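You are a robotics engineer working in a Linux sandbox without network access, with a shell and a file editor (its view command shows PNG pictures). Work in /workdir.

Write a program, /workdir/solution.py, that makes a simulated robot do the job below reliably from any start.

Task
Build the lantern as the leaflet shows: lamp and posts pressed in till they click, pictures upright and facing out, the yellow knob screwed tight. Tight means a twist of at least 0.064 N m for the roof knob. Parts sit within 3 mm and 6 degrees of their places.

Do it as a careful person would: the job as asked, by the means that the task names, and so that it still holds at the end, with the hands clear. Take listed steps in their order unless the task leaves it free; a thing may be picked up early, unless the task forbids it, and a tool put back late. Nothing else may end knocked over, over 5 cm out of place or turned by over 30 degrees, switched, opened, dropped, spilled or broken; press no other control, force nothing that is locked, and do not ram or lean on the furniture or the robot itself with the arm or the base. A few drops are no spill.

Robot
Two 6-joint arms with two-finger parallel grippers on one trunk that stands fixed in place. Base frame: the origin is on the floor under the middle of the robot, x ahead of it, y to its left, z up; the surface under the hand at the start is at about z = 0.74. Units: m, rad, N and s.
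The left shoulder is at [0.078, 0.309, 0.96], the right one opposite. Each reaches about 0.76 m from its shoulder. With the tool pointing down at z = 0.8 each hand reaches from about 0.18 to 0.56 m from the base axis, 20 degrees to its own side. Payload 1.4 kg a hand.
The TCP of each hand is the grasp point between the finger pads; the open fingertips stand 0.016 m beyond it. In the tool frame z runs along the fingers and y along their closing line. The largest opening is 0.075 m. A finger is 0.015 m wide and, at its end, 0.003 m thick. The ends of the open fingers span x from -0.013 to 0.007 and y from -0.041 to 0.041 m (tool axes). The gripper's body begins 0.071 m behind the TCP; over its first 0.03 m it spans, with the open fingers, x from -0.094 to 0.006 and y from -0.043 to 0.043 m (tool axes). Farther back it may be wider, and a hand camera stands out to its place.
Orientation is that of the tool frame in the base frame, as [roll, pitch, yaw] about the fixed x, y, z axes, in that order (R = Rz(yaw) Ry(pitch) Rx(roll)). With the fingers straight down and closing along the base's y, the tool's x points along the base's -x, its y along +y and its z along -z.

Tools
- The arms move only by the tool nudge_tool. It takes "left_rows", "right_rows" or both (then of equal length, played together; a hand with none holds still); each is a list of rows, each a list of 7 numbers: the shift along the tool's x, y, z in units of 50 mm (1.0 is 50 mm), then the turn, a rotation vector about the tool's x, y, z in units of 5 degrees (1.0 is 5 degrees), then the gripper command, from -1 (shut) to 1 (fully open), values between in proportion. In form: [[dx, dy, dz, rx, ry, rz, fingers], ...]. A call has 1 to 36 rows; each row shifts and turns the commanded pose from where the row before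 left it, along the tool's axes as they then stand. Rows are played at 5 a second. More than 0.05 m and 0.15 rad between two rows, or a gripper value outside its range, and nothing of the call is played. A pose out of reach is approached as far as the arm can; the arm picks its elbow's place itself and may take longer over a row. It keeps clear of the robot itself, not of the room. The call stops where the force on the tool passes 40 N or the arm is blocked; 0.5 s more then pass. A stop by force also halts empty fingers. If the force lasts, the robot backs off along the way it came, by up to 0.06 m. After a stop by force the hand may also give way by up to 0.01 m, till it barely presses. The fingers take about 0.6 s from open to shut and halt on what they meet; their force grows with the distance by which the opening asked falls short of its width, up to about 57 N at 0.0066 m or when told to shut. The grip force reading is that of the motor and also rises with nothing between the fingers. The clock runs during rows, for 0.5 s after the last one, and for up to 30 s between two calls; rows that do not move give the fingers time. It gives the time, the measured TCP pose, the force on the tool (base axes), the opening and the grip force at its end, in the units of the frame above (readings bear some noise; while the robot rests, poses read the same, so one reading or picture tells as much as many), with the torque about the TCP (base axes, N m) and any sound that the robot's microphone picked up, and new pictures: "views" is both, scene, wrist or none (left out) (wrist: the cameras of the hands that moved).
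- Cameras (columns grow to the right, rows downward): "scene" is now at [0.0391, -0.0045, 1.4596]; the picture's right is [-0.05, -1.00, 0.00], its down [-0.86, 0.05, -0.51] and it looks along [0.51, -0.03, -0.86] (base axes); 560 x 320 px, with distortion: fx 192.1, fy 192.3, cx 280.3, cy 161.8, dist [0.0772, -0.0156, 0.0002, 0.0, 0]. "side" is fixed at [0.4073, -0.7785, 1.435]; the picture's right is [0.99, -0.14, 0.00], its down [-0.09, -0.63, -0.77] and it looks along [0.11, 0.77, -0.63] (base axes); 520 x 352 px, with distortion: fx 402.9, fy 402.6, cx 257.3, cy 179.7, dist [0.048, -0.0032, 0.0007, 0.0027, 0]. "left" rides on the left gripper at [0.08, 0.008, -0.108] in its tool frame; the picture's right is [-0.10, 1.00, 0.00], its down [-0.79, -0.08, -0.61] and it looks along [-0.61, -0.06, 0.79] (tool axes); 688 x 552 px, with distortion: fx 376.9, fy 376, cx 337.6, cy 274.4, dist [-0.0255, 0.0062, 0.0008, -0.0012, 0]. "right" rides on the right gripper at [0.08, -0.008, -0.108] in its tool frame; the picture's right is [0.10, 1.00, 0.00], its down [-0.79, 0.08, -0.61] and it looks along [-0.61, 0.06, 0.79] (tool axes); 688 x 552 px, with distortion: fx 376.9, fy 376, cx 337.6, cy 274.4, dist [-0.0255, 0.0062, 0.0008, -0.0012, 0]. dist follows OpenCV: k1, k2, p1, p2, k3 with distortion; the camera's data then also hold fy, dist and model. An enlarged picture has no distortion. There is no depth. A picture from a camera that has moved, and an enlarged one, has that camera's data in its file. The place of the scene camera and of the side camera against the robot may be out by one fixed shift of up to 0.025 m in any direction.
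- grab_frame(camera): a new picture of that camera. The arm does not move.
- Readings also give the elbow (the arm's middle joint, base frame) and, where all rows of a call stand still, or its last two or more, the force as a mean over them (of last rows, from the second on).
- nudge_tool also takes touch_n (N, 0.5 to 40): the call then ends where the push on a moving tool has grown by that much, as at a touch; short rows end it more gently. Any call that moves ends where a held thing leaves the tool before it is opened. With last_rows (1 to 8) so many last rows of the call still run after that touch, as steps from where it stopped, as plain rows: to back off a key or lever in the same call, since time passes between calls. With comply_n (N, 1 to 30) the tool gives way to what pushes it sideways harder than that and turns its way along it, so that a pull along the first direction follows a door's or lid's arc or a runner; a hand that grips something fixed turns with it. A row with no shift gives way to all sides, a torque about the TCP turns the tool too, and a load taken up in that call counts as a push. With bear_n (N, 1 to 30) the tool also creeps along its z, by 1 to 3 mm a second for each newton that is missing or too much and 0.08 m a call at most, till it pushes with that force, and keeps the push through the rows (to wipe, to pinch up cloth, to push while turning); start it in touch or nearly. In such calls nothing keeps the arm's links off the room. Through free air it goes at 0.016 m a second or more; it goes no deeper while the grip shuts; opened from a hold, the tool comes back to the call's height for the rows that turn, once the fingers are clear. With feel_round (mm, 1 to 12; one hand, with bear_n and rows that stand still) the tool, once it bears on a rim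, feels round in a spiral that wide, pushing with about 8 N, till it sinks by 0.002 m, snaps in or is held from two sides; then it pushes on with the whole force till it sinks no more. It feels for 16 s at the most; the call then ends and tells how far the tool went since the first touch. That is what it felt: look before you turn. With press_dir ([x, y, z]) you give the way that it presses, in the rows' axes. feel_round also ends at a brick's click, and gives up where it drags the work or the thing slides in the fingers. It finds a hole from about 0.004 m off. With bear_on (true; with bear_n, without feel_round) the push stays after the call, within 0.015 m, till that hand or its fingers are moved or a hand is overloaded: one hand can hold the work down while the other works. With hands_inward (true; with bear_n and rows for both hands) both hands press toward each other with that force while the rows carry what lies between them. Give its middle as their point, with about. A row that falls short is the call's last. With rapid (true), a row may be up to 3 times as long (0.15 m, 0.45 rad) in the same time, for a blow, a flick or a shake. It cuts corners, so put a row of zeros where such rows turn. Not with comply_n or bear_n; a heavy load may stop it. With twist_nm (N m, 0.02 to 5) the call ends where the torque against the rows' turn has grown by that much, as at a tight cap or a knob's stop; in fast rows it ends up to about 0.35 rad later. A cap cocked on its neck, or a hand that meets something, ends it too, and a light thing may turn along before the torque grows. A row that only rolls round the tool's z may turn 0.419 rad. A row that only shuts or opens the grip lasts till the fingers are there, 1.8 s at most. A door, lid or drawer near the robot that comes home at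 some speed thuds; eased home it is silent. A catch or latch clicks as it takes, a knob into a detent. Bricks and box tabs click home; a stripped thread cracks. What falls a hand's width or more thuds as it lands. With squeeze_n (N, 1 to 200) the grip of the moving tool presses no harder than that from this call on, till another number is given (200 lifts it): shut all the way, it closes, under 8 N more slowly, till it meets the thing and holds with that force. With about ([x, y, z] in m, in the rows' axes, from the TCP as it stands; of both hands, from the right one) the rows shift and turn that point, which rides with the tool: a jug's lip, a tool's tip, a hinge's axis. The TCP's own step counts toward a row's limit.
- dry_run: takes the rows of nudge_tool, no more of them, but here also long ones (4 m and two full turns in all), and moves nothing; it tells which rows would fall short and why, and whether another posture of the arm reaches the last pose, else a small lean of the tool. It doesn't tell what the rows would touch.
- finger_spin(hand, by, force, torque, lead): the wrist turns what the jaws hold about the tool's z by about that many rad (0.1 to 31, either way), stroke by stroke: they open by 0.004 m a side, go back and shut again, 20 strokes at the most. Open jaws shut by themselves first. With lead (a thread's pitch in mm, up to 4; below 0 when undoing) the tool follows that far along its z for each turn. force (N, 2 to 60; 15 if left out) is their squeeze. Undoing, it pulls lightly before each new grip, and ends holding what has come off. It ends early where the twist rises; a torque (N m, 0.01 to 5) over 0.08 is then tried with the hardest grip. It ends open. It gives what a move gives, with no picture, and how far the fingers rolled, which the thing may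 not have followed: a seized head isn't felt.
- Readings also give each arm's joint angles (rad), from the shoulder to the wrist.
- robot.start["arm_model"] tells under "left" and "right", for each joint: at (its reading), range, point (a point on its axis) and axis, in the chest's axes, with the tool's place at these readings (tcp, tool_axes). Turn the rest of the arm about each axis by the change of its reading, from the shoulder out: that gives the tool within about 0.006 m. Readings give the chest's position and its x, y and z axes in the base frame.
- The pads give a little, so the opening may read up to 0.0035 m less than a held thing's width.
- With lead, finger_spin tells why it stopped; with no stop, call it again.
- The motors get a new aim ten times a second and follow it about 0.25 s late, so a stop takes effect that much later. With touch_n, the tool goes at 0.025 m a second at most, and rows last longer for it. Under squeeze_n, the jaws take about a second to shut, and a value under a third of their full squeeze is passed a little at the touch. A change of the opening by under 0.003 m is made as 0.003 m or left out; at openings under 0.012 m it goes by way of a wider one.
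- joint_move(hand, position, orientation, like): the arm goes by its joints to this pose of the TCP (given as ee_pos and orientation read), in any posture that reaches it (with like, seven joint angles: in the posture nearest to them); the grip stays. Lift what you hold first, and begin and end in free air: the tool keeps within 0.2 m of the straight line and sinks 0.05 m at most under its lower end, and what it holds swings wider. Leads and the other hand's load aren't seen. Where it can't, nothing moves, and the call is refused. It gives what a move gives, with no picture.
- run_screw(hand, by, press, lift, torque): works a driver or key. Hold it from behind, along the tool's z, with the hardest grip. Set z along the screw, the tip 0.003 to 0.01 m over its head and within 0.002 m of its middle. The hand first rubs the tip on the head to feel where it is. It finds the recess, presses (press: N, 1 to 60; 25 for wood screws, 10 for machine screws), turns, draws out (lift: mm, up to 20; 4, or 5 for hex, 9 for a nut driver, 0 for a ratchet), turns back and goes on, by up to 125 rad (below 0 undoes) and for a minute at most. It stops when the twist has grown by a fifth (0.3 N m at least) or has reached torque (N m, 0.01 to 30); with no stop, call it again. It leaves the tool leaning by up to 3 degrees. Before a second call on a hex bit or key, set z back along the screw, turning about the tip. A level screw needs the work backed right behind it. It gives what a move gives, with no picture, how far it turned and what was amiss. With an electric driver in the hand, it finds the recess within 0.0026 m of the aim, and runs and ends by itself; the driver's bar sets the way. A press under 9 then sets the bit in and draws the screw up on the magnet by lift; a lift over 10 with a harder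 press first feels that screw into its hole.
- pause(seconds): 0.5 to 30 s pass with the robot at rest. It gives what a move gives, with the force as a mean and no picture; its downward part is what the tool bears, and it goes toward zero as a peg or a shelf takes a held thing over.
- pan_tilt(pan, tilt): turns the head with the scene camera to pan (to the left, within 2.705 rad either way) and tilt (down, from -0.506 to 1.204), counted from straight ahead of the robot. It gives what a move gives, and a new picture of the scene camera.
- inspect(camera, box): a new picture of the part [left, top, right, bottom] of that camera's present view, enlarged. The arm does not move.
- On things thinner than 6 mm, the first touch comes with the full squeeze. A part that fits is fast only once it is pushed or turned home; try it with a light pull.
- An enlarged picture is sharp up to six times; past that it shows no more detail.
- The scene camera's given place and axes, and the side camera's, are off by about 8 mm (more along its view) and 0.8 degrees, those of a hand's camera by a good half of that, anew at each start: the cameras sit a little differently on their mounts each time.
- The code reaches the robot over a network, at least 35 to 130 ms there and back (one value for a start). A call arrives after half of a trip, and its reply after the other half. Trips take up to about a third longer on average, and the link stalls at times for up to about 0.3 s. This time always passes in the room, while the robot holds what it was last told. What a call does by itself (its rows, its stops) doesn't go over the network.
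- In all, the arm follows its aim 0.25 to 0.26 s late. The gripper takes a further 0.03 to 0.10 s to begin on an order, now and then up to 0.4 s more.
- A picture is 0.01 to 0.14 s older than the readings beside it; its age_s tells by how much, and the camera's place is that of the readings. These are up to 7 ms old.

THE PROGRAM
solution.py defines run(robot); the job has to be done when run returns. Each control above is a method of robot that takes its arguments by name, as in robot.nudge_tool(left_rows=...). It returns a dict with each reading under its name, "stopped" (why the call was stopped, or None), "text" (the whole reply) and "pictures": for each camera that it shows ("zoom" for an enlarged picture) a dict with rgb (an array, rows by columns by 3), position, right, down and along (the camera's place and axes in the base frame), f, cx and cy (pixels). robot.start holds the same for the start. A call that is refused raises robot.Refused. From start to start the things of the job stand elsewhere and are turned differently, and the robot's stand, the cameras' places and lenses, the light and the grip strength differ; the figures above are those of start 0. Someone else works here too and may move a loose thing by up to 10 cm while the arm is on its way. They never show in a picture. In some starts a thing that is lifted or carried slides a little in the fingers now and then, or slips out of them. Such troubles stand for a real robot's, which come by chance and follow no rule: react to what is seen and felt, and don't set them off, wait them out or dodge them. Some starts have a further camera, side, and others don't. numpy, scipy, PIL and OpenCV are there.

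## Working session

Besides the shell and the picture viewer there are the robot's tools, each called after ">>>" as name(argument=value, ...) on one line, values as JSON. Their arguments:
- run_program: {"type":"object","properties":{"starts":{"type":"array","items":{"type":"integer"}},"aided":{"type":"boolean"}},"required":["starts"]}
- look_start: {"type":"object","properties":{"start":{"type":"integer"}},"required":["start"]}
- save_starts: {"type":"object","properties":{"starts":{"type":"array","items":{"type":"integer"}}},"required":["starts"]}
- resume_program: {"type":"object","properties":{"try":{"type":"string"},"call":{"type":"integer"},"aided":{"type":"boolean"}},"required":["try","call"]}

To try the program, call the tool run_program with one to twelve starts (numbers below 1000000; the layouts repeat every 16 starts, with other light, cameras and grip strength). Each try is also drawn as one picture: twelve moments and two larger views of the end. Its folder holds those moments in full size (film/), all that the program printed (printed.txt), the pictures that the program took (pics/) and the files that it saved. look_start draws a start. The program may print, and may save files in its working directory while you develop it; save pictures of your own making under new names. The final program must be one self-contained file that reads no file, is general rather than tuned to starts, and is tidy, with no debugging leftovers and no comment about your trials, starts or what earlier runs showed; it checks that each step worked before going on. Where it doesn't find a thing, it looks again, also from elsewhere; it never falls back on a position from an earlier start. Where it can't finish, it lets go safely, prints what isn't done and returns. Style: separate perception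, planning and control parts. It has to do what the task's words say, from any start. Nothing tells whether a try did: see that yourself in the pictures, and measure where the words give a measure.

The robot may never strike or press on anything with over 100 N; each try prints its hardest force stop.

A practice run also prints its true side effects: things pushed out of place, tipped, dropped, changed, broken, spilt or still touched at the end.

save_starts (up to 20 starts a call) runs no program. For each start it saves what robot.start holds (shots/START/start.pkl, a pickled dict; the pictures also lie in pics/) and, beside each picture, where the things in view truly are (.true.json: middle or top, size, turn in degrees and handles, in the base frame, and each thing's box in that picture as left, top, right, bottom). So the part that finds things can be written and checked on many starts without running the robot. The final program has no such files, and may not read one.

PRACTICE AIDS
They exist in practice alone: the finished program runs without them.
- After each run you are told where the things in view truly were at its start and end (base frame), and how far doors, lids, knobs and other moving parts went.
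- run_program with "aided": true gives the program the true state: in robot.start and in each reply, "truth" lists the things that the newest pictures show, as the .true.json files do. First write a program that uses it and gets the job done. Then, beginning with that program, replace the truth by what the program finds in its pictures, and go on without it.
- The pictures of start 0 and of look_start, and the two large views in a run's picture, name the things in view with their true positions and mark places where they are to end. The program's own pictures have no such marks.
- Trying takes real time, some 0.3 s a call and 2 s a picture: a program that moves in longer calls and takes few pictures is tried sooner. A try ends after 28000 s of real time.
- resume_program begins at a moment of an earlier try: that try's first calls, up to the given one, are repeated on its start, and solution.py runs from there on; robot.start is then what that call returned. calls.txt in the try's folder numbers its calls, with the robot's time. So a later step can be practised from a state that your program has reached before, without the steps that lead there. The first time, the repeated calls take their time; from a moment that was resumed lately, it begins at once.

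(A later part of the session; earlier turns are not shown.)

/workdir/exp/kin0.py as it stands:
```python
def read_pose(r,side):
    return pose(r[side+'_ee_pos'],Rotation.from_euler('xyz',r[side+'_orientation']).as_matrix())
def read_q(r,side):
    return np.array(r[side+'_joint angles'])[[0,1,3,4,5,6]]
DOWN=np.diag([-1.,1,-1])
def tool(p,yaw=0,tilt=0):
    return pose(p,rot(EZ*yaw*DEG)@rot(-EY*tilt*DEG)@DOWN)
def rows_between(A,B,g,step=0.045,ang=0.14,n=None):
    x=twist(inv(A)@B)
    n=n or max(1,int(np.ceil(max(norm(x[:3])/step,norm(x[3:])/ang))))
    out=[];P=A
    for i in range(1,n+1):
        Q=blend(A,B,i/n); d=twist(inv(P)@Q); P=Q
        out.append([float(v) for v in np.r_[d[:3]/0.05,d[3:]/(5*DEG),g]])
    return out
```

```bash
cd /workdir && cat src/g_plan.py
```

```text
# ---------------------------------------------------------------- planning

class Setback(Exception):
    """A step went wrong in a way that may be put right by trying again."""


ROBOT_STAND = Shape([Solid(block((-150, 165), 860, (0, 900))), Solid(block((-100, 10), 100, (900, 1500)))])
LINK_SKINS = [link.skin(45 * MM) for link in LINKS]
APPROACH = 45 * MM
HOVER = 14 * MM
SITE_RADIUS = 0.1


def is_upright(T):
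    return T[2, 2] > 0.8


class Space:
    """The room round one hand as it stands now."""

    def __init__(self, world, hand, without=()):
        self.hand = hand
        placed = [(thing.kind.bulk, thing.T) for thing in world.known() if thing not in without]
        placed += [piece for other in world.hands.values() if other is not hand for piece in other.pieces()]
        self.obstacles = [(shape, inv(T), apply(T, shape.middle)) for shape, T in placed + [(ROBOT_STAND, np.eye(4))]]
        self.costs = {}

    def gaps(self, points, horizon=0.06):
        """How far each point is from the table and from all things."""
        gap = np.minimum(points[:, 2] - TABLE, horizon)
        for shape, back, middle in self.obstacles:
            near = ((points - middle) ** 2).sum(1) < (shape.radius + horizon) ** 2
            if near.any():
                gap[near] = np.minimum(gap[near], shape.distance(apply(back, points[near])))
        return gap

    def slack(self, q, opening, load=np.zeros((0, 3)), margin=2 * MM):
        """The arm's clearance as a share of what it needs, which grows away from the fingertips."""
        T, links = self.hand.limbs(q)
        skin = hand_skin(round(opening))
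        arm = np.vstack([apply(link, points) for link, points in zip(links[1:], LINK_SKINS[1:])])
        need = margin + np.r_[0.045 * np.linalg.norm(skin - FINGER_END.mean(0), axis=1), np.zeros(len(load)),
                              np.full(len(arm), 12 * MM)]
        return float((self.gaps(np.vstack([apply(T, skin), apply(T, load), arm])) / need).min())

    def room(self, q):
        chain = self.hand.chain
        return -1.0 if q is None else min(chain.room(q), chain.room(q + self.hand.errors[0]) + 0.02)

    def cost(self, T, opening, rise):
        """How awkward it is to work at T and to come down to it from that high; infinite if it can't be done."""
        key = T.tobytes(), opening, rise
        if key not in self.costs:
            postures = [self.hand.inverse(T), self.hand.inverse(raised(T, rise))]
            room = min(map(self.room, postures))
            slack = min(self.slack(q, opening) for q in postures) if room > 0.04 else 0
            self.costs[key] = 0.1 / room + 1 / slack ** 3 if slack > 0.95 else np.inf
        return self.costs[key]

    def lifted(self, q, height, inward=0.0):
        """A posture like q with the hand at least that high and drawn in that far."""
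        chain = self.hand.chain
        p = chain.forward(q)[:3, 3]
        target = np.r_[p[:2] - inward * unit((p - chain.foot)[:2]), max(height, p[2])]
        for _ in range(8):
            miss = np.clip(target - chain.forward(q)[:3, 3], -0.05, 0.05)
            rows = chain.jacobian(q) * np.array([1, 1, 1, 0.1, 0.1, 0.1])[:, None]
            q = q + np.linalg.solve(rows.T @ rows + 1e-3 * np.eye(6), rows[:3].T @ miss)
            q = np.clip(q, chain.range[:, 0] + 0.12, chain.range[:, 1] - 0.12)
        return q

    def route(self, start, goal, opening, load, margin):
        """Postures to pass on the way from start to goal."""
        ends = [(self.hand.forward(q), 0.8 * self.slack(q, opening, load, margin) - 0.1) for q in (start, goal)]

        def clear(a, b):
            steps = int(abs(b - a).max() / 0.04) + 2
            for s in np.random.default_rng(0).permutation(steps) + 1:
                q = a + (b - a) * s / steps
                T = self.hand.forward(q)
                need = min([1.0] + [slack + distance_between(T, end) / 0.05 for end, slack in ends])
                if self.slack(q, opening, load, margin) < need:
                    return False
            return True

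        low = min(end[2, 3] for end, _ in ends)
        ways = [[]] + [[(start, low + rise, inward), (goal, low + rise, inward)]
                       for inward in (0, 0.08, 0.16) for rise in np.arange(0.03, 0.32, 0.04)]
        ways += [[(start, low + rise, 0), (start, low + rise, 0.12), (goal, low + rise, 0.12), (goal, low + rise, 0)]
                 for rise in np.arange(0.05, 0.36, 0.05)]
        for way in ways:
            path = [start] + [self.lifted(*via) for via in way] + [goal]
            if all(clear(a, b) for a, b in zip(path, path[1:])):
                return path[1:]
        raise Setback('no free way for the %s arm' % self.hand.side)


def distance_between(A, B):
    step = twist(inv(A) @ B)
    return norm(step[:3]) + 0.1 * norm(step[3:])


@dataclass
class Grasp:
    """A tool pose that takes a part, the part's width there and how much wider the fingers open, in mm."""
    tool: np.ndarray
    width: float
    cost: float
    gape: float = 14


def tilted(closing, down, tilt):
    """Tool axes for a closing line; below zero tilt the camera's side is down."""
    z = rot(closing * tilt * DEG) @ down
    return np.array([cross(closing, z), closing, z]).T


def upright_grasps(kind, T):
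    axis = T[:3, 2]
    for k, tilt in product(range(kind.sides), (-40, -30, -20, -10, 0, 10, 20)):
        R = tilted(T[:3, :3] @ rot(EZ * k * 2 * np.pi / kind.sides) @ EY, -axis, tilt)
        side = cross(axis, R[:, 1])
        aside = (8 + 0.4 * tilt) * MM * (kind is PANEL) - R @ PAD @ side
        p = T[:3, 3] + axis * (kind.floor * MM - (FINGER_END @ R.T @ axis).min()) + side * aside
        yield Grasp(pose(p, R), kind.width, abs(tilt - kind.tilt) / 40)


def lying_grasps(kind, T, tilts=(-52, -47, -35, -20, 0, 15, 30, 35)):
    axis = T[:3, 2]
    across = unit(cross(EZ, axis))
    down = cross(across, axis)
    for sign, tilt in product((1, -1), tilts):
        R = tilted(sign * across, down, tilt)
        end = FINGER_END @ R.T
        p = T[:3, 3] + axis * (kind.floor * MM - (end @ axis).min()) + down * (kind.bite * MM - (end @ down).max())
        yield Grasp(pose(p, R), kind.width, abs(tilt) / 150)
        if kind.ends:
            low, high, past = kind.ends
            R = tilted(sign * axis, down, tilt)
            p = T[:3, 3] + (axis * (low + high) / 2 + R[:, 2] * past) * MM - R @ FINGER_END.mean(0)
            yield Grasp(pose(p, R), high - low, 0.8 + abs(tilt) / 150)


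def cramped_grasps(kind, T):
    """Narrow and skewed grasps, good enough to get a lying part out of a tight spot."""
    for grasp in lying_grasps(kind, T, (-45, -30, -15, -7, 0, 7, 15, 30)):
        for bank, skew in product((-12, -6, 0, 6, 12), (-12, 0, 12)):
            yield Grasp(grasp.tool @ pose(PAD) @ turn(np.array([bank, 0, skew]) * DEG) @ pose(-PAD), grasp.width,
                        grasp.cost + (abs(bank) + abs(skew)) / 30, 8 + abs(skew) / 4)


def grasps(kind, T):
    return upright_grasps(kind, T) if is_upright(T) else lying_grasps(kind, T)


def leans(kind, grasp):
    """A grasp, and for a panel also with the lean that its slot allows, which lengthens the reach."""
    return [replace(grasp, tool=grasp.tool @ turn(EX * lean * DEG), cost=grasp.cost + abs(lean) / 4)
            for lean in ((0, -4, 4) if kind is PANEL else (0,))]


def footing(T):
    """A part's frame without the roll that it has when it lies."""
    if is_upright(T):
        return T
    across = unit(cross(EZ, T[:3, 2]))
    return pose(T[:3, 3], np.array([cross(across, T[:3, 2]), across, T[:3, 2]]).T)


def squared_up(kind, hold):
    """How a part sits in the tool once the pads have centred and aligned it."""
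    closing, middle = hold[1, :3], np.zeros(3)
    if kind.ends and abs(closing[2]) > 0.7:
        middle = EZ * np.mean(kind.ends[:2]) * MM
    normal = unit(closing * (1, 1, 0) if kind.ends and not middle.any() else closing.round())
    hold = pose(PAD) @ turn(cross(hold[:3, :3] @ normal, EY)) @ pose(-PAD) @ hold
    return pose(-EY * apply(hold, middle)[1]) @ hold


def setting(kind, goal, hold):
    """The tool pose that brings a held part to its goal; the knob may be let go leaning, as it rights itself."""
    tool = goal @ inv(hold)
    if kind is KNOB and is_upright(goal):
        tilt = angle_about(tool[:3, 1], -EZ, tool[:3, 2])
        lean = np.clip(np.clip(tilt, -47 * DEG, 30 * DEG) - tilt, -14 * DEG, 14 * DEG)
        pivot = pose(goal[:3, 3])
        tool = raised(pivot @ turn(tool[:3, 1] * lean) @ inv(pivot) @ tool, abs(lean) * kind.width / 2 * MM)
    return tool


@dataclass
class Move:
    """One hand takes a part by a grasp and brings it to a goal."""
    cost: float = np.inf
    hand: Hand = None
    grasp: Grasp = None
    goal: np.ndarray = None
    final: bool = True


def cheapest(moves):
    return min(moves, key=lambda move: move.cost, default=Move())


class Transfer:
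    """Plans how to bring a part to one of its goals with a single grasp."""

    def __init__(self, spaces, kind, goals, rise=0.0):
        self.spaces, self.kind, self.goals, self.rise = spaces, kind, goals, max(rise + HOVER, 30 * MM)
        self.endings = {}

    def ending(self, space, hold, width):
        """The best goal for a part held that way."""
        tools = [(setting(self.kind, goal, hold), goal) for goal in self.goals]
        return cheapest(Move(space.cost(tool, width + 10, self.rise), space.hand, None, goal)
                        for tool, goal in tools if tool[2, 2] < -0.45)

    def direct(self, T, options=grasps):
        best = Move()
        for space, plain in product(self.spaces, options(self.kind, T)):
            hold = inv(plain.tool) @ T
            key = space, (hold.round(3) + 0.0).tobytes()
            for grasp in leans(self.kind, plain):
                if key in self.endings and self.endings[key].cost + grasp.cost >= best.cost:
                    continue
                cost = grasp.cost + space.cost(grasp.tool, grasp.width + grasp.gape, APPROACH)
                if cost < best.cost:
                    if key not in self.endings:
                        self.endings[key] = self.ending(space, hold, grasp.width)
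                    end = self.endings[key]
                    best = cheapest([best, replace(end, cost=end.cost + cost, grasp=grasp)])
        return best


class Planner:
    """Chooses grasps, resting places, viewpoints and the building site."""

    def __init__(self, world):
        self.world = world
        self.site = None

    def free_spots(self, load, radius, count=10):
        """Well spread, roomy spots on the table that one of the arms reaches with ease."""
        grid = SPOTS[self.world.elbow_room > max(0.06, radius - 0.01)]
        gap = np.full(len(grid), radius + 0.08)
        for thing in self.world.known():
            if thing not in load:
                gap = np.minimum(gap, flat_distance(grid, thing))
        if self.site is not None:
            gap = np.minimum(gap, np.linalg.norm(grid - self.site, axis=1) - SITE_RADIUS)
        reach = np.min([abs(np.linalg.norm((grid - hand.chain.foot)[:, :2], axis=1) - 0.35)
                        for hand in self.world.hands.values()], axis=0)
        merit = np.where(gap > radius + 15 * MM, gap - 0.4 * reach - 0.15 * grid[:, 1] ** 2, -np.inf)
        spots = []
        while len(spots) < count and np.isfinite(merit).any():
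            spots.append(grid[merit.argmax()])
            merit[np.linalg.norm(grid - spots[-1], axis=1) < 0.075] = -np.inf
        return spots

    def resting_places(self, thing, way=None, turns=12):
        """Poses on the free table for a part that rests in the given way, or as it does now."""
        if way is None:
            way = pose([*-thing.middle[:2], -TABLE]) @ thing.T
        radius = np.linalg.norm(apply(way, thing.kind.bulk.corners)[:, :2], axis=1).max()
        return [pose(spot) @ turn(EZ * k * 2 * np.pi / turns) @ way
                for spot in self.free_spots([thing], radius) for k in range(turns)]

    def spaces(self, thing):
        return [Space(self.world, hand, self.world.with_riders(thing)) for hand in self.world.hands.values()]

    def first_of_two(self, thing, onward):
        """The best direct move, or the first of two with a rest on the table between them."""
        best = onward.direct(thing.T)
        if best.cost > 4 and thing.parent is None:
            stages = [(onward.direct(T).cost, T) for T in self.resting_places(thing)]
            for cost, T in sorted(stages, key=lambda stage: stage[0]):
                if cost + 2.5 >= best.cost:
                    break
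                first = Transfer(onward.spaces, thing.kind, [T]).direct(thing.T)
                best = cheapest([best, replace(first, cost=first.cost + cost + 0.5, final=False)])
        return best

    def next_move(self, thing, goals, rise=0.0):
        """The first move of the best way to one of the goals."""
        spaces, kind = self.spaces(thing), thing.kind
        onward = Transfer(spaces, kind, goals, rise)
        best = self.first_of_two(thing, onward)
        if best.cost > 6 and kind is LAMP and not is_upright(thing.T):
            stages = [T for T in self.resting_places(thing, at(0, 0, LAMP.depth)) if onward.direct(T).cost < 3]
            detour = self.first_of_two(thing, Transfer(spaces, kind, stages))
            best = cheapest([best, replace(detour, cost=detour.cost + 3, final=False)])
        if not np.isfinite(best.cost) and not is_upright(thing.T):
            anywhere = Transfer(spaces, kind, self.resting_places(thing, turns=6))
            best = replace(anywhere.direct(thing.T, cramped_grasps), final=False)
        if not np.isfinite(best.cost):
            raise Setback('no way to bring the %s to its place' % kind.name)
        return best

    def nearest_hand(self, point):
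        return min(self.world.hands.values(), key=lambda hand: norm(hand.chain.foot - point))

    def choose_site(self):
        """Where to build: near enough to the arm that lifts panels over the posts, and clear of the racks."""
        world = self.world
        grid = SPOTS[world.elbow_room > 0.065]
        to_panels, to_posts = (np.linalg.norm((grid - self.nearest_hand(rack.middle).chain.foot)[:, :2], axis=1)
                               for rack in (world.panel_rack, world.post_rack))
        cost = ((to_panels - 0.305) / 0.02) ** 2 + (np.maximum(to_posts - 0.44, 0) / 0.04) ** 2
        for thing in (world.leaflet, world.post_rack, world.panel_rack, world.stand):
            if thing.known:
                wanted = SITE_RADIUS + (0.01 if thing is world.stand else 0.04)
                cost += (np.maximum(wanted - flat_distance(grid, thing), 0) / 0.015) ** 2
        cost += (np.maximum(0.09 - world.elbow_room[world.elbow_room > 0.065], 0) / 0.015) ** 2
        self.site = grid[cost.argmin()]

    def viewpoints(self, hand, point, margin, ranges=(0.24, 0.32, 0.42)):
        """Free postures from which the hand's camera sees a point above its fingertips."""
        space, mount = Space(self.world, hand), self.world.cameras[hand.side].local
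        bearing = np.arctan2(*(point - hand.chain.foot)[1::-1])
        postures = []
        for yaw, tilt, bank in product((-80, -40, 0, 40, 80), (5, 25, 45, 60), (-20, 0, 20)):
            R = rot(EZ * bearing) @ rot(-EY * tilt * DEG) @ rot(EX * bank * DEG) @ rot(EZ * yaw * DEG) @ DOWN
            for far in ranges:
                q = hand.inverse(pose(point - R @ apply(mount, far * unit([0, -0.36, 1])), R))
                if space.room(q) > 0.15 and space.slack(q, 75, margin=margin) > 1:
                    postures.append(q)
                    break
        return postures


DOWN = np.diag([-1.0, 1.0, -1.0])


def flat_distance(points, thing):
    """Distance of points from a thing's outline on the table."""
    edges = ConvexHull(apply(thing.T, thing.kind.bulk.corners)[:, :2]).equations
    return (points[..., :2] @ edges[:, :2].T + edges[:, 2]).max(-1)


def parking(hand, bearing=None):
    """The tool pose in which a hand waits: drawn in, high and swung to its own side."""
    bearing = np.sign(hand.chain.foot[1]) * 45 * DEG if bearing is None else bearing
    return pose([*hand.chain.foot[:2], 0], rot(EZ * bearing)) @ pose([0.25, 0, 1.02], rot(-EY * 15 * DEG) @ DOWN)


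def post_seats():
    return [at(a * CORNER, b * CORNER, 0) for a, b in ((1, 1), (-1, 1), (-1, -1), (1, -1))]


def panel_seats():
    """A panel's picture faces along its y, so outward in these seats."""
    return [quarter @ at(0, CORNER, 0) for quarter in QUARTERS]


ROOF_SEAT = at(0, 0, POST_HEIGHT - SKIRT)
KNOB_SEAT = at(0, 0, BOSS)
```

```bash
cd /workdir && cat src/h_arm.py src/i_task.py
```

```text
# ---------------------------------------------------------------- control

STIFFNESS = np.array([80, 80, 80, 9, 9, 9.0])
WIDEST = 75


class Friction:
    """How far each joint's aim has to lead the joint: a bias, and a band that turns with its way."""

    def __init__(self):
        self.values = np.c_[np.zeros(6), np.array([5, 12, 6, 7, 9, 7]) * 1e-3]
        self.P = np.tile(np.diag([0.01, 0.004]) ** 2, (6, 1, 1))

    def lead(self, way):
        return self.values[:, 0] + way * self.values[:, 1]

    def learn(self, way, lead, travel):
        self.P += np.diag([0.0015 + 0.008 * min(travel, 1), 0.0004]) ** 2
        h = np.c_[np.ones(6), way]
        Ph = np.einsum('jab,jb->ja', self.P, h)
        gain = Ph / ((Ph * h).sum(1, keepdims=True) + 0.001 ** 2)
        self.values += gain * (lead - self.lead(way))[:, None]
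        self.P -= gain[:, :, None] * Ph[:, None, :]


class Arm:
    """Moves one hand to true poses, leading its soft joints by what they lag."""

    def __init__(self, robot, world, hand):
        self.robot, self.world, self.hand = robot, world, hand
        self.side, self.chain = hand.side, hand.chain
        self.friction = Friction()
        self.way = np.zeros(6)
        self.grip = 1.0
        self.aim = None

    def sense(self, reply):
        """Takes in the readings; joint angles and tool pose together are finer than either."""
        q = np.delete(reply[self.side + '_joint angles'], 2)
        R = Rotation.from_euler('xyz', reply[self.side + '_orientation']).as_matrix()
        T = self.chain.forward(q)
        weight = np.repeat([4.0, 0.6], 3)
        miss = np.r_[reply[self.side + '_ee_pos'] - T[:3, 3], rotvec(R @ T[:3, :3].T)] * weight
        rows = self.chain.jacobian(q) * weight[:, None]
        q = q + np.linalg.solve(rows.T @ rows + np.eye(6), rows.T @ miss)
        self.hand.arrive(q, self.way.copy(), reply[self.side + '_width'])

    def take_over(self, reply):
        """Commands the pose that the hand is in, so that later rows start from a known aim."""
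        self.sense(reply)
        self.aim = self.chain.forward(self.hand.q + self.friction.lead(0))
        angles = Rotation.from_matrix(self.aim[:3, :3]).as_euler('xyz')
        with suppress(self.robot.Refused):
            self.sense(self.robot.joint_move(hand=self.side, position=self.aim[:3, 3].tolist(),
                                             orientation=angles.tolist()))

    def send(self, aims, **options):
        """Plays these commanded poses; returns the last reply."""
        steps = []
        for a, b in zip([self.aim] + aims, aims):
            n = int(max(norm(part) for part in (twist(inv(a) @ b) / spread(48, 8)).reshape(2, 3))) + 1
            steps += [blend(a, b, (k + 1) / n) for k in range(n)]
        for first in range(0, len(steps), 36):
            rows = []
            for aim in steps[first:first + 36]:
                rows.append((twist(inv(self.aim) @ aim) / spread(50, 5)).tolist() + [self.grip])
                self.aim = aim
            reply = self.robot.nudge_tool(**{self.side + '_rows': rows}, **options)
            self.sense(reply)
            if reply['stopped'] or 'out of reach' in reply['text']:
                self.take_over(reply)
                raise Setback('the %s arm was stopped: %s' % (self.side, reply['stopped'] or 'out of reach'))
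        return reply

    def lead(self, q):
        aim = q + self.friction.lead(self.way)
        return self.chain.forward(np.clip(aim, self.chain.range[:, 0] + 0.01, self.chain.range[:, 1] - 0.01))

    def follow(self, *legs, pace=1.0, free=True):
        """Moves through each leg's postures, easing in and out; in free air it learns the lag."""
        start = last = self.hand.q
        aims = []
        for leg in legs:
            path = np.vstack([np.linspace(a, b, 6) for a, b in zip([last] + leg, leg)])
            tools = [self.chain.forward(q) for q in path]
            steps = np.array([twist(inv(a) @ b) / spread(30, 6) for a, b in zip(tools, tools[1:])])
            run = np.r_[0, np.linalg.norm(steps.reshape(-1, 2, 3), axis=2).max(1).cumsum()] / pace
            for s in np.linspace(0, 1, int(1.4 * run[-1]) + 4)[1:]:
                q = np.array([np.interp(run[-1] * s * s * (3 - 2 * s), run, joint) for joint in path.T])
                self.way = np.clip(self.way + (q - last) / 0.002, -1, 1)
                aims.append(self.lead(q))
                last = q
        reply = self.send(aims + aims[-1:])
        if free:
            if norm(self.chain.forward(last)[:3, 3] - self.chain.forward(self.hand.q)[:3, 3]) > 0.025:
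                self.relax()
                raise Setback('the %s arm met something' % self.side)
            self.friction.learn(self.way, self.chain.inverse(self.aim) - self.hand.q, abs(last - start).max())
        return reply

    def posture(self, T):
        q = self.hand.inverse(T)
        if q is None or self.chain.room(q) < -0.01:
            raise Setback('out of the %s arm\'s reach' % self.side)
        return q

    def straight(self, start, goal):
        n = int(distance_between(start, goal) / 0.008) + 1
        return [self.posture(blend(start, goal, (k + 1) / n)) for k in range(n)]

    def line(self, T, **how):
        return self.follow(self.straight(self.hand.T, T), **how)

    def reach(self, T, tolerance):
        for _ in range(3):
            if norm(self.hand.T[:3, 3] - T[:3, 3]) < tolerance:
                return
            self.line(T, pace=0.4)

    def rise(self, height):
        """Goes straight up, as far as the arm allows."""
        space = Space(self.world, self.hand)
        while height > 5 * MM and space.room(self.hand.inverse(raised(self.hand.T, height))) < 0:
            height -= 3 * MM
        self.line(raised(self.hand.T, height), pace=0.4)

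    def load(self):
        """Points on whatever the hand carries, in its frame."""
        back = inv(self.hand.T)
        return np.vstack([np.zeros((0, 3))] + [apply(back @ thing.T, thing.kind.skin)
                                               for thing in self.world.with_riders(self.hand)])

    def travel(self, q, margin=15 * MM):
        space = Space(self.world, self.hand, self.world.with_riders(self.hand))
        self.follow(space.route(self.hand.q, q, self.hand.width / MM, self.load(), margin))

    def settle(self, T, tolerance, points=FINGER_END):
        """Comes down to T with every joint already moving as it will below, until these points stand true."""
        q, above = self.posture(T), self.posture(raised(T, 5 * MM))
        run_up = above + 0.005 * np.sign(above - q)
        for _ in range(4):
            self.follow([run_up], [q])
            miss = (apply(self.hand.T, points) - apply(T, points)) * (1, 1, 0.4)
            if np.linalg.norm(miss, axis=1).max() < tolerance:
                return

    def lower(self, height, **how):
        """Goes straight down from where it stands."""
        return self.line(raised(self.hand.T, -height), **how)

    def push(self, force, point):
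        """Presses down at a point of the tool, whatever the joints' friction takes."""
        q = self.hand.q
        torque = -force * self.chain.jacobian(q, apply(self.chain.forward(q), point))[2]
        aim = self.lead(q + torque / STIFFNESS)
        return self.send([blend(self.aim, aim, s) for s in (0.35, 0.7, 1, 1)])

    def relax(self):
        """Stops pressing on anything."""
        aim = self.chain.forward(self.hand.q + self.friction.lead(0))
        self.send([blend(self.aim, aim, 0.5), aim])

    def open(self, mm):
        grip = 2 * min(mm, WIDEST) / WIDEST - 1
        if grip != self.grip:
            self.grip = grip
            self.send([self.aim] * 2)

    def close(self):
        """Shuts gently, then with full force; tells the opening in mm."""
        self.grip = -1.0
        self.send([self.aim] * 2, squeeze_n=20)
        self.send([self.aim] * 2, squeeze_n=200)
        return self.hand.width / MM

    def withdraw(self):
        """Parks without knowing the room: in and up first, then round to the side."""
        bearing = np.arctan2(*(self.hand.T[:3, 3] - self.chain.foot)[1::-1])
        self.follow([self.posture(parking(self.hand, bearing))], [self.posture(parking(self.hand))])

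    def park(self):
        if distance_between(self.hand.T, parking(self.hand)) > 0.04:
            self.travel(self.posture(parking(self.hand)))


# ---------------------------------------------------------------- the job

class Builder:
    """Carries out the leaflet's steps, checking each before the next."""

    def __init__(self, robot):
        self.robot = robot
        self.world = World(robot.start)
        self.eyes = Eyes(robot, self.world)
        self.planner = Planner(self.world)
        self.arms = {hand: Arm(robot, self.world, hand) for hand in self.world.hands.values()}

    # ---- getting to know the table

    def survey(self):
        world, eyes = self.world, self.eyes
        for arm in self.arms.values():
            arm.take_over(self.robot.pause(seconds=0.5))
            arm.withdraw()
        view = eyes.mount_head()
        for thing in (world.leaflet, world.roof, world.base):
            eyes.find(view, thing)
        eyes.find_racked(view, world.post_rack, world.posts)
        eyes.find_racked(view, world.panel_rack, world.panels)
        for thing in (world.stand, world.lamp, world.knob):
            eyes.find(view, thing)
        eyes.map_table(view)

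    def calibrate(self):
        """Learns each arm's errors by looking at the large parts from unlike postures."""
        world = self.world
        for hand, arm in self.arms.items():
            mounted = self.eyes.mount_wrist(arm.side)
            marks = sorted((world.base, world.roof), key=lambda thing: norm(thing.middle - hand.chain.foot))
            visited = []
            for margin in (60, 45, 35, 30):
                mark = marks[0] if len(visited) % 2 else world.base
                postures = self.planner.viewpoints(hand, mark.middle, margin * MM)
                if postures:
                    visited.append(max(postures, key=lambda q: min([norm(q - old) for old in visited],
                                                                   default=-norm(q - hand.q))))
                    arm.travel(visited[-1], 0.8 * margin * MM)
                    mounted = mounted or self.eyes.mount_wrist(arm.side)
                    view = self.eyes.picture(arm.side)
                    for thing in [mark] + [other for other in marks if other is not mark]:
                        self.eyes.measure(view, thing)
            arm.park()

    def park(self, but=None):
        for arm in self.arms.values():
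            if arm is not but:
                arm.park()

    def locate(self, thing):
        """Makes sure of where a loose thing is, and searches for it if it is not there."""
        if thing.known and self.eyes.look('scene', [thing])[0] is not False:
            return
        thing.known = False
        self.park()
        if not self.eyes.find(self.eyes.picture('scene'), thing):
            self.search(thing)

    def search(self, thing):
        """Looks with the hands' cameras, first where the head's camera can't see."""
        world, eyes = self.world, self.eyes
        spots = SPOTS[::2, ::2][world.elbow_room[::2, ::2] > 0] + EZ * 15 * MM
        reach = np.min([np.linalg.norm((spots - hand.chain.foot)[:, :2], axis=1) for hand in self.arms], axis=0)
        spots = spots[(reach < 0.62) & np.all([flat_distance(spots, other) > 0 for other in world.known()], axis=0)]
        chance = np.where(eyes.in_sight('scene', world.cameras['scene'].T, spots, 15 * MM)[1], 0.03, 1.0)
        nearness = np.exp(-((spots[:, None] - spots) ** 2).sum(-1) / 0.08 ** 2)
        for _ in range(8):
            focus = (nearness @ chance).argmax()
            hand = self.planner.nearest_hand(spots[focus])
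            mount = world.cameras[hand.side].local
            sights = [(q, eyes.in_sight(hand.side, hand.forward(q) @ mount, spots, 15 * MM)[1])
                      for q in self.planner.viewpoints(hand, spots[focus], 25 * MM)]
            if sights:
                q, seen = max(sights, key=lambda sight: (chance * nearness[focus] ** 0.3)[sight[1]].sum())
                self.park(but=self.arms[hand])
                self.arms[hand].open(WIDEST)
                self.arms[hand].travel(q, 20 * MM)
                if eyes.find(eyes.picture(hand.side), thing):
                    return
                chance[seen] *= 0.1
            chance *= 1 - 0.5 * nearness[focus]
        raise Setback('the %s is nowhere to be seen' % thing.kind.name)

    # ---- handling parts

    def pick(self, arm, thing, grasp):
        """Takes hold of a part, aiming by a close look at it."""
        hand = arm.hand
        relative = inv(footing(thing.T)) @ grasp.tool
        self.park(but=arm)
        arm.open(grasp.width + grasp.gape)
        arm.travel(arm.posture(raised(grasp.tool, APPROACH)))
        for height in (APPROACH, 0.0):
            if self.eyes.look(arm.side, [thing])[0] is False and height:
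                thing.known = thing.parent is not None
                raise Setback('the %s is not where it was' % thing.kind.name)
            if height:
                arm.settle(raised(footing(thing.T) @ relative, APPROACH - 8 * MM), 1.0 * MM)
            arm.reach(footing(thing.T) @ relative, 1.0 * MM)
        width = arm.close()
        if not -5 < width - grasp.width < 2 or width < 0.4:
            self.let_go(arm, grasp.width + grasp.gape)
            thing.known = thing.parent is not None
            raise Setback('the grip on the %s failed' % thing.kind.name)
        thing.attach(hand)
        thing.local = squared_up(thing.kind, thing.local)
        thing.loosen(spread((0.4, 1, 0.4), (2, 1, 2)), hand.T)

    def let_go(self, arm, opening):
        arm.relax()
        arm.open(opening)
        for thing in self.world.known():
            if thing.parent is arm.hand:
                thing.attach(None)
        arm.rise(APPROACH)

    def check_hold(self, arm, thing):
        """Measures how a part sits in the fingers."""
        thing.loosen(spread(0.1, 0.3), arm.hand.T)
        self.eyes.look(arm.side, [thing])

    def put_down(self, arm, thing, goal, underneath=None):
        """Sets a held part on the table, or the part that hangs underneath it."""
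        arm.travel(arm.posture(raised(setting(thing.kind, goal, thing.local), 25 * MM)))
        self.check_hold(arm, thing)
        tool = setting(thing.kind, goal, thing.local)
        arm.settle(raised(tool, 6 * MM), 1.5 * MM)
        arm.line(raised(tool, -2 * MM), pace=0.1, free=False)
        self.let_go(arm, arm.hand.width / MM + 14)
        if underneath:
            underneath.attach(None)
            thing.attach(underneath)
        resting = underneath or thing
        resting.loosen(spread(2, 4 if underneath else 10), pose(resting.middle))
        resting.rest()
        resting.known = self.eyes.look(arm.side, [resting])[0] is not False

    def fetch(self, thing, goals, rise=0.0):
        """Picks a part up so that it can go to one of goals(), turning it on the table first if need be."""
        for _ in range(4):
            if thing.parent is None:
                self.locate(thing)
            move = self.planner.next_move(thing, goals(), rise)
            arm = self.arms[move.hand]
            self.pick(arm, thing, move.grasp)
            arm.rise(APPROACH)
            self.check_hold(arm, thing)
            if move.final:
                return arm, move.goal
            self.put_down(arm, thing, move.goal)
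        raise Setback('the %s does not come to hand' % thing.kind.name)

    def insert(self, part, target, seats, guides=()):
        """Brings a part over one of the target's seats and lowers it in; returns the arm, still holding it."""
        entry = part.kind.depth * MM
        arm, goal = self.fetch(part, lambda: [target.T @ seat for seat in seats], entry)
        seat = min(seats, key=lambda seat: distance_between(target.T @ seat, goal))

        def tool(height):
            return raised(target.T @ seat, height) @ inv(part.local)

        def offsets():
            return apply(inv(target.T @ seat) @ part.T, part.kind.feet) - part.kind.feet

        arm.travel(arm.posture(tool(entry + HOVER)))
        part.loosen(spread(0.1, 0.3), arm.hand.T)
        self.eyes.look(arm.side, [target, part, *guides])
        self.eyes.look('scene', [target, part, *guides])
        for _ in range(4):
            arm.settle(tool(entry + 3 * MM), 0.4 * MM, apply(part.local, part.kind.feet))
            self.eyes.look(arm.side, [target, part, *guides])
            say('  hover', offsets().mean(0) / MM, rotvec(part.T @ inv(target.T @ seat)) / DEG, np.sqrt(np.diag(self.world.belief.covariance(part.frame(target)))) * 1e3)
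            if np.linalg.norm(offsets()[:, :2], axis=1).max() < 0.7 * MM:
                break
        arm.lower(offsets()[:, 2].mean(), pace=0.15, free=False)
        say('  lowered', offsets().mean(0) / MM)
        return arm, seat

    def press_home(self, arm, part, target, seat):
        for force in (6, 12, 18, 24, 30):
            reply = arm.push(force, part.local[:3, 3])
            say('  push', force, (inv(target.T @ seat) @ part.T)[:3, 3] / MM, reply[arm.side + '_contact_force'])
            if 'click' in reply['text']:
                break

    def leave(self, arm, part, target):
        self.let_go(arm, part.kind.width + 10)
        part.attach(target)
        self.world.base.loosen(spread((1.5, 1.5, 0), (0, 0, 1.5)), self.world.base.T)
        part.loosen(spread(1.5, 2), part.T)
        self.eyes.look(arm.side, [target, part])
        say('  left at', part.local[:3, 3] / MM, tilt_of(part.local) / DEG, yaw_of(part.local) / DEG)

    # ---- the leaflet's steps

    def set_lamp(self):
        base, lamp = self.world.base, self.world.lamp
        self.planner.choose_site()
        self.locate(base)
        arm, seat = self.insert(lamp, base, QUARTERS)
        self.leave(arm, lamp, base)

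    def clear_site(self):
        for thing in (self.world.roof, self.world.knob):
            if thing.known and flat_distance(self.planner.site, thing) < SITE_RADIUS:
                arm, goal = self.fetch(thing, lambda: self.planner.resting_places(thing))
                self.put_down(arm, thing, goal)

    def press_lamp(self):
        base, lamp = self.world.base, self.world.lamp
        goals = [pose(self.planner.site) @ turn(EZ * (yaw_of(base.T) + yaw * DEG)) @ BASE.rests[0] @ lamp.local
                 for yaw in (0, -20, 20)]
        move = self.planner.next_move(lamp, goals)
        arm = self.arms[move.hand]
        self.pick(arm, lamp, move.grasp)
        self.press_home(arm, lamp, base, np.eye(4))
        arm.relax()
        base.attach(lamp)
        base.loosen(spread(1.5, 2), base.T)
        arm.rise(APPROACH)
        self.eyes.look(arm.side, [base, lamp])
        say('  base under lamp', twist(base.local) / spread(1, 1))
        self.put_down(arm, lamp, pose(self.planner.site, rot(EZ * yaw_of(move.goal))) @ BASE.rests[0], base)

    def fit_post(self, k):
        base, post = self.world.base, self.world.posts[k]
        arm, seat = self.insert(post, base, [post_seats()[k] @ quarter for quarter in QUARTERS])
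        self.press_home(arm, post, base, seat)
        self.leave(arm, post, base)

    def fit_panel(self, k):
        base, panel = self.world.base, self.world.panels[k]
        arm, seat = self.insert(panel, base, [panel_seats()[k]], self.world.posts)
        self.leave(arm, panel, base)

    def fit_roof(self):
        arm, seat = self.insert(self.world.roof, self.world.base, [ROOF_SEAT @ quarter for quarter in QUARTERS])
        self.leave(arm, self.world.roof, self.world.base)

    def stand_knob(self):
        knob = self.world.knob
        arm, goal = self.fetch(knob, lambda: self.planner.resting_places(knob, np.eye(4)))
        self.put_down(arm, knob, goal)

    def fit_knob(self):
        arm, seat = self.insert(self.world.knob, self.world.roof, [KNOB_SEAT @ turn(EZ * k * 30 * DEG) for k in range(12)])

    def steps(self):
        return ([('looking over the table', self.survey), ('checking the arms', self.calibrate),
                 ('the lamp', self.set_lamp), ('room to build', self.clear_site), ('the lamp\'s click', self.press_lamp)]
                + [('post %d' % (k + 1), partial(self.fit_post, k)) for k in range(4)]
                + [('panel %d' % (k + 1), partial(self.fit_panel, k)) for k in range(4)]
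                + [('the roof', self.fit_roof), ('standing the knob up', self.stand_knob), ('the knob', self.fit_knob)])


def run(robot):
    builder = Builder(robot)
    for name, step in builder.steps():
        step()
```

```bash
cd /workdir && cat exp/dev.py exp/dbg.py exp/lib.py mont.py; ls runs; ls runs/012_start0 | head -40
```

```text
# ================================================================ DEV
import pickle, time, traceback, os
np.set_printoptions(precision=1, suppress=True, linewidth=220)
DEV = dict(n=0, calls=0, truth={}, t0=time.time(), t=0)
def say(*a):
    with open('log.txt', 'a') as f: print('[%d]' % DEV['calls'], *a, file=f)
def _draw(view, m, T):
    im = view.rgb.copy()
    if len(m.local):
        e, _ = m.errors(T)
        for p, w, ee in zip(view.project(apply(T, m.local)), m.weight, e):
            c = (0, 255, 0) if w > 0 and abs(ee) < 1.2 else (255, 0, 255) if w > 0 else (0, 80, 255)
            if abs(p).max() < 5000: cv2.circle(im, tuple((p * 16).round().astype(int).tolist()), 14, c, -1, cv2.LINE_AA, 4)
    return im
def _save(tag, view, fit, extra):
    DEV['n'] += 1
    name = 'v%03d_%s_%s' % (DEV['n'], view.camera, tag.replace(' ', ''))
    cv2.imwrite(name + '.jpg', _draw(view, fit.match, fit.pose)[:, :, ::-1], [1, 85])
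    DEV.setdefault('fits', {})[DEV['n']] = dict(tag=tag, camera=view.camera, f=view.f, centre=view.centre, pose=view.pose, shot=view.shot, result=fit.pose, **extra)
    return name[:4]
def _names(covers):
    names = {id(v.shape): k + '.shape' for k, v in globals().items() if isinstance(v, Kind)}
    names.update({id(PALM): 'PALM', id(CAMERA_MOUNT): 'CAMERA_MOUNT'}); names.update({id(l): 'LINKS[%d]' % i for i, l in enumerate(LINKS)})
    return [(names.get(id(s)) or 'fingers(%d)' % round(2 * (s.corners[:, 1].max() / MM - FINGER_SECTIONS[-1][3])), T, g) for s, T, g in covers]
def hook(cls, name):
    def deco(f):
        old = getattr(cls, name)
        setattr(cls, name, lambda *a, **k: f(old, *a, **k))
    return deco
@hook(View, '__init__')
def _(old, self, camera, picture):
    old(self, camera, picture); self.shot = DEV['shot'] = DEV.get('shot', 0) + 1
    if KEEP: DEV.setdefault('shots', {})[self.shot] = cv2.imencode('.jpg', self.rgb, [1, 97, cv2.IMWRITE_JPEG_SAMPLING_FACTOR, cv2.IMWRITE_JPEG_SAMPLING_FACTOR_444])[1].tobytes()
@hook(Eyes, 'fit')
def _(old, self, view, shape, guess, covariance, covers):
    f = old(self, view, shape, guess, covariance, covers); DEV['fit'] = (f, dict(guess=guess, cov=covariance, covers=_names(covers))); return f
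@hook(Belief, 'surprise')
def _(old, *a):
    s = old(*a); DEV.setdefault('su', []).append(round(s)); return s
@hook(Eyes, 'measure')
def _(old, self, view, thing, *a, **k):
    DEV['fit'] = None; DEV['su'] = []; C = self.world.cameras[view.camera].T
    ok = old(self, view, thing, *a, **k)
    if DEV['fit']:
        f, ex = DEV['fit']; d = twist(inv(ex['guess']) @ f.pose); R = (C @ f.pose)[:3, :3]
        say('   ', _save(thing.kind.name, view, f, ex), view.camera, thing.kind.name, 'ok' if ok else 'NOT SEEN', '%.2f/%d' % (f.share, f.count), DEV['su'], R @ d[:3] / MM, R @ d[3:] / DEG)
    return ok
@hook(Eyes, 'mount_wrist')
def _(old, self, side):
    DEV['su'] = []; ok = old(self, side); f, ex = DEV['fit']
    say('   ', _save('fingers', f.match.view, f, ex), 'mount', side, ok, '%.2f' % f.share, DEV['su']); return ok
@hook(Eyes, 'best_rest')
def _(old, self, view, kind, spot, covers):
    f = old(self, view, kind, spot, covers); T = self.world.cameras[view.camera].T
    say('   ', _save('find' + kind.name, view, f, dict(spot=spot, cam=T, covers=_names(covers))), 'find', view.camera, kind.name, '%.2f/%d' % (f.share, f.count), apply(T @ f.pose, kind.shape.middle) / MM, 'yaw %.0f tilt %.0f' % (yaw_of(T @ f.pose) / DEG, tilt_of(T @ f.pose) / DEG))
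    return f
@hook(Arm, 'settle')
def _(old, self, T, tolerance, points=FINGER_END, *a, **k):
    c = DEV['calls']; r = old(self, T, tolerance, points, *a, **k)
    say('    settle', DEV['calls'] - c, (apply(self.hand.T, points) - apply(T, points)).mean(0) / MM); return r
@hook(Planner, 'next_move')
def _(old, self, thing, *a, **k):
    t = time.time(); m = old(self, thing, *a, **k); g = m.grasp.tool
    say('  PLAN %s from %s %s w%.0f c=%.1f tilt %.0f yaw %.0f -> %s %s %.1fs' % (thing.kind.name, thing.middle / MM, m.hand.side, m.grasp.width, m.cost, angle_about(g[:3, 1], -EZ, g[:3, 2]) / DEG, np.arctan2(-g[0, 1], g[1, 1]) / DEG, m.goal[:3, 3] / MM, '' if m.final else 'STAGE', time.time() - t))
    return m
@hook(Setback, '__init__')
def _(old, self, *a): old(self, *a); say('  SETBACK', *a)
class Spy:
    def __init__(self, robot): DEV['robot'] = robot
    def __reduce__(self): return (str, ('robot',))
    def __getattr__(self, name):
        robot = DEV['robot']; f = getattr(robot, name)
        if name in ('start', 'Refused'): return f
        def call(**k):
            DEV['calls'] += 1
            try: r = f(**k)
            except robot.Refused as e: say('REFUSED', name, e); raise
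            DEV['t'] = r.get('t', DEV['t']); DEV['last'] = r
            if name not in ('inspect', 'grab_frame', 'pan_tilt'):
                odd = [l for l in r['text'].split('\n') if l.split(':')[0] not in robot.start and 'allow' not in l and 'mean' not in l and 'queeze' not in l]
                if odd or r['stopped']: say('    >>', name, r['stopped'], odd, [x for x in r if x not in robot.start and 'mean' not in x])
            return r
        return call
def truth(b, *names):
    r = DEV['robot'].grab_frame(camera='scene'); DEV['calls'] += 1
    for t in r.get('truth', {}).get('things', []) if isinstance(r.get('truth'), dict) else r.get('truth', []):
        if not names or any(n in t['name'] for n in names):
            near = min(b.world.known(), key=lambda th: norm(th.middle - t['centre']) + (th.kind.name != t['name'].split()[-1]))
            say('    TRUTH', t['name'], np.array(t['centre']) / MM, t.get('yaw'), t.get('tilt'), 'mine off', (near.middle - t['centre']) / MM, '%.1f' % (yaw_of(near.T) / DEG))
class _P(pickle.Pickler):
    def persistent_id(self, o):
        if isinstance(o, Spy): return 'Spy'
        if isinstance(o, Kind): return next(k for k, v in globals().items() if v is o)
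        if isinstance(o, type) and globals().get(o.__name__) is o and o.__module__ == Spy.__module__: return o.__name__
class _U(pickle.Unpickler):
    def persistent_load(self, k): return Spy(DEV['robot']) if k == 'Spy' else globals()[k]
def checkpoint(b, index):
    for v in b.eyes.lenses.values(): v.blurs = {}; v.rgb = v.rgb[:2, :2]
    _P(open('state_%d.pkl' % DEV['calls'], 'wb')).dump((b, index, DEV['calls']))
def run(robot):
    first = 0
    if RESUME:
        DEV['robot'] = robot; b, first, DEV['calls'] = _U(open(RESUME, 'rb')).load()
    else: b = Builder(Spy(robot))
    try:
        for i, (name, step) in list(enumerate(b.steps()))[first:LAST]:
            say('STEP', i, name, 'real %.0fs' % (time.time() - DEV['t0']))
            if i: checkpoint(b, i)
            if hasattr(b, 'attempt'):
                if not b.attempt(step): say('GAVE UP', name); break
            else: step()
        else: say("ALL DONE"); checkpoint(b, LAST)
        if 'extra' in globals(): extra(b)
        if 'truth' in robot.start: truth(b)
    except Exception: traceback.print_exc(file=__import__('sys').stdout)
    print('END real %.0fs cpu %.0fs' % (time.time() - DEV['t0'], time.process_time()))
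    pickle.dump(DEV.get('fits'), open('fits.pkl', 'wb'))
    for k, v in DEV.get('shots', {}).items(): open('s%03d.bin' % k, 'wb').write(v)
import pickle,json,glob,time
np.set_printoptions(precision=2,suppress=True,linewidth=200)
def draw(view,matches,scale=1,crop=False):
    im=cv2.resize(view.rgb,None,fx=scale,fy=scale,interpolation=cv2.INTER_CUBIC).copy(); allp=[]
    for m,T in matches:
        if not len(m.local): continue
        e,_=m.errors(T); px=view.project(apply(T,m.local)); allp.append(px)
        for p,w,ee in zip(px,m.weight,e):
            c=(0,255,0) if w>0 and abs(ee)<1.2 else (255,0,255) if w>0 else (0,80,255)
            cv2.circle(im,tuple(((p+.5)*scale*16-8).round().astype(int)),20,c,-1,cv2.LINE_AA,4)
    if crop and allp:
        p=np.vstack(allp)*scale; a=np.maximum(p.min(0)-30,0).astype(int); b=(p.max(0)+30).astype(int); im=im[a[1]:b[1],a[0]:b[0]]
    return im
def sheet(ims,cols=3,w=600,h=None,out='/workdir/pics/m.png'):
    h=h or int(w*.8); rows=(len(ims)+cols-1)//cols; M=np.zeros((rows*h,cols*w,3),np.uint8)
    for k,i in enumerate(ims):
        s=min(w/i.shape[1],h/i.shape[0]); i=cv2.resize(i,(int(i.shape[1]*s),int(i.shape[0]*s)),interpolation=cv2.INTER_AREA if s<1 else cv2.INTER_CUBIC)
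        M[k//cols*h:k//cols*h+i.shape[0],k%cols*w:k%cols*w+i.shape[1]]=i
    cv2.imwrite(out,M[:,:,::-1])
def load_view(f,cam='x'):
    p=json.load(open(f.replace('.png','.json'))); p['rgb']=cv2.imread(f)[:,:,::-1].copy(); return View(cam,p)
def cov(mm,deg):
    return np.diag(np.r_[np.ones(3)*np.array(mm)*MM,np.ones(3)*np.array(deg)*DEG]**2)
def fit_dims(make,d0,data,iters=5,reach=5,free=None,C=None):
    """data: list of [view,T,covers]; joint least squares over poses and dims"""
    d=dict(d0); keys=free or list(d)
    for it in range(iters):
        sh=make(**d); r=max(2,reach*.65**it); H=np.eye(len(keys))*0.5; g=np.zeros(len(keys))
        shs=[make(**{**d,k:d[k]+1e-3}) for k in keys]
        from scipy.spatial import cKDTree
        dP=[]
        for s2 in shs:
            dist,j=cKDTree(s2.points).query(sh.points); dP.append(np.where(dist[:,None]<1e-5,(s2.points[j]-sh.points)/1e-3,0))
        tree=cKDTree(sh.points); keep=[]
        for item in data:
            v,T,cv=item
            m=EdgeMatch(v,sh,T,r,cv); e,J=m.errors(T); w=m.weight/(1+(e/(r*.4))**2)**2
            idx=tree.query(m.local)[1]
            Jd=np.array([(J[:,:3]*p[idx]).sum(1) for p in dP]).T
            A=(J.T*w)@J+np.linalg.inv(C if C is not None else cov(3,1)); B=(J.T*w)@Jd; a=J.T@(w*e)
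            H+=(Jd.T*w)@Jd-B.T@np.linalg.solve(A,B); g+=Jd.T@(w*e)-B.T@np.linalg.solve(A,a); keep.append((A,B,a))
        dd=-np.linalg.solve(H,g)
        for item,(A,B,a) in zip(data,keep): item[1]=item[1]@untwist(-np.linalg.solve(A,a+B@dd))
        for k,x in zip(keys,dd): d[k]+=x
    sd=np.sqrt(np.diag(np.linalg.inv(H)))*.5
    print({k:'%.2f+-%.2f'%(d[k],s) for k,s in zip(keys,sd)})
    return d
import glob as _g
for _f in sorted(_g.glob('/workdir/src/[a-h]_*.py'))+['/workdir/exp/kin0.py','/workdir/exp/dbg.py']:
    exec(compile(open(_f).read(),_f,'exec'))
import sys
from PIL import Image, ImageDraw
def mont(fs,out,cols=3,w=None):
    ims=[Image.open(f).convert('RGB') for f in fs]
    W=w or max(i.width for i in ims)
    ims=[i.resize((W,int(i.height*W/i.width)),Image.LANCZOS) for i in ims]
    H=max(i.height for i in ims)
    M=Image.new('RGB',(cols*W,((len(ims)+cols-1)//cols)*H))
    for k,(i,f) in enumerate(zip(ims,fs)):
        ImageDraw.Draw(i).text((3,3),f.split('/')[-1],fill=(255,0,255))
        M.paste(i,((k%cols)*W,(k//cols)*H))
    M.save(out)
if __name__=='__main__':
    mont(sys.argv[3:],'/workdir/pics/m.png',int(sys.argv[1]),int(sys.argv[2]) or None)
002_start3
003_start0
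004_start0
005_start0
006_start18
006_start2
007_start0
008_start0
008_start5
009_start0
010_start0
011_start0
011_start14
012_start0
013_start0
014_start0
015_start0
016_start0
calls.txt
film
film.png
fits.pkl
log.txt
pics
printed.txt
s001.bin
s002.bin
s003.bin
s004.bin
s005.bin
s006.bin
s007.bin
s008.bin
s009.bin
s010.bin
s011.bin
s012.bin
s013.bin
s014.bin
s015.bin
s016.bin
s017.bin
s018.bin
s019.bin
s020.bin
s021.bin
s022.bin
s023.bin
s024.bin
s025.bin
s026.bin
s027.bin
s028.bin
s029.bin
s030.bin
s031.bin
s032.bin
s033.bin
```

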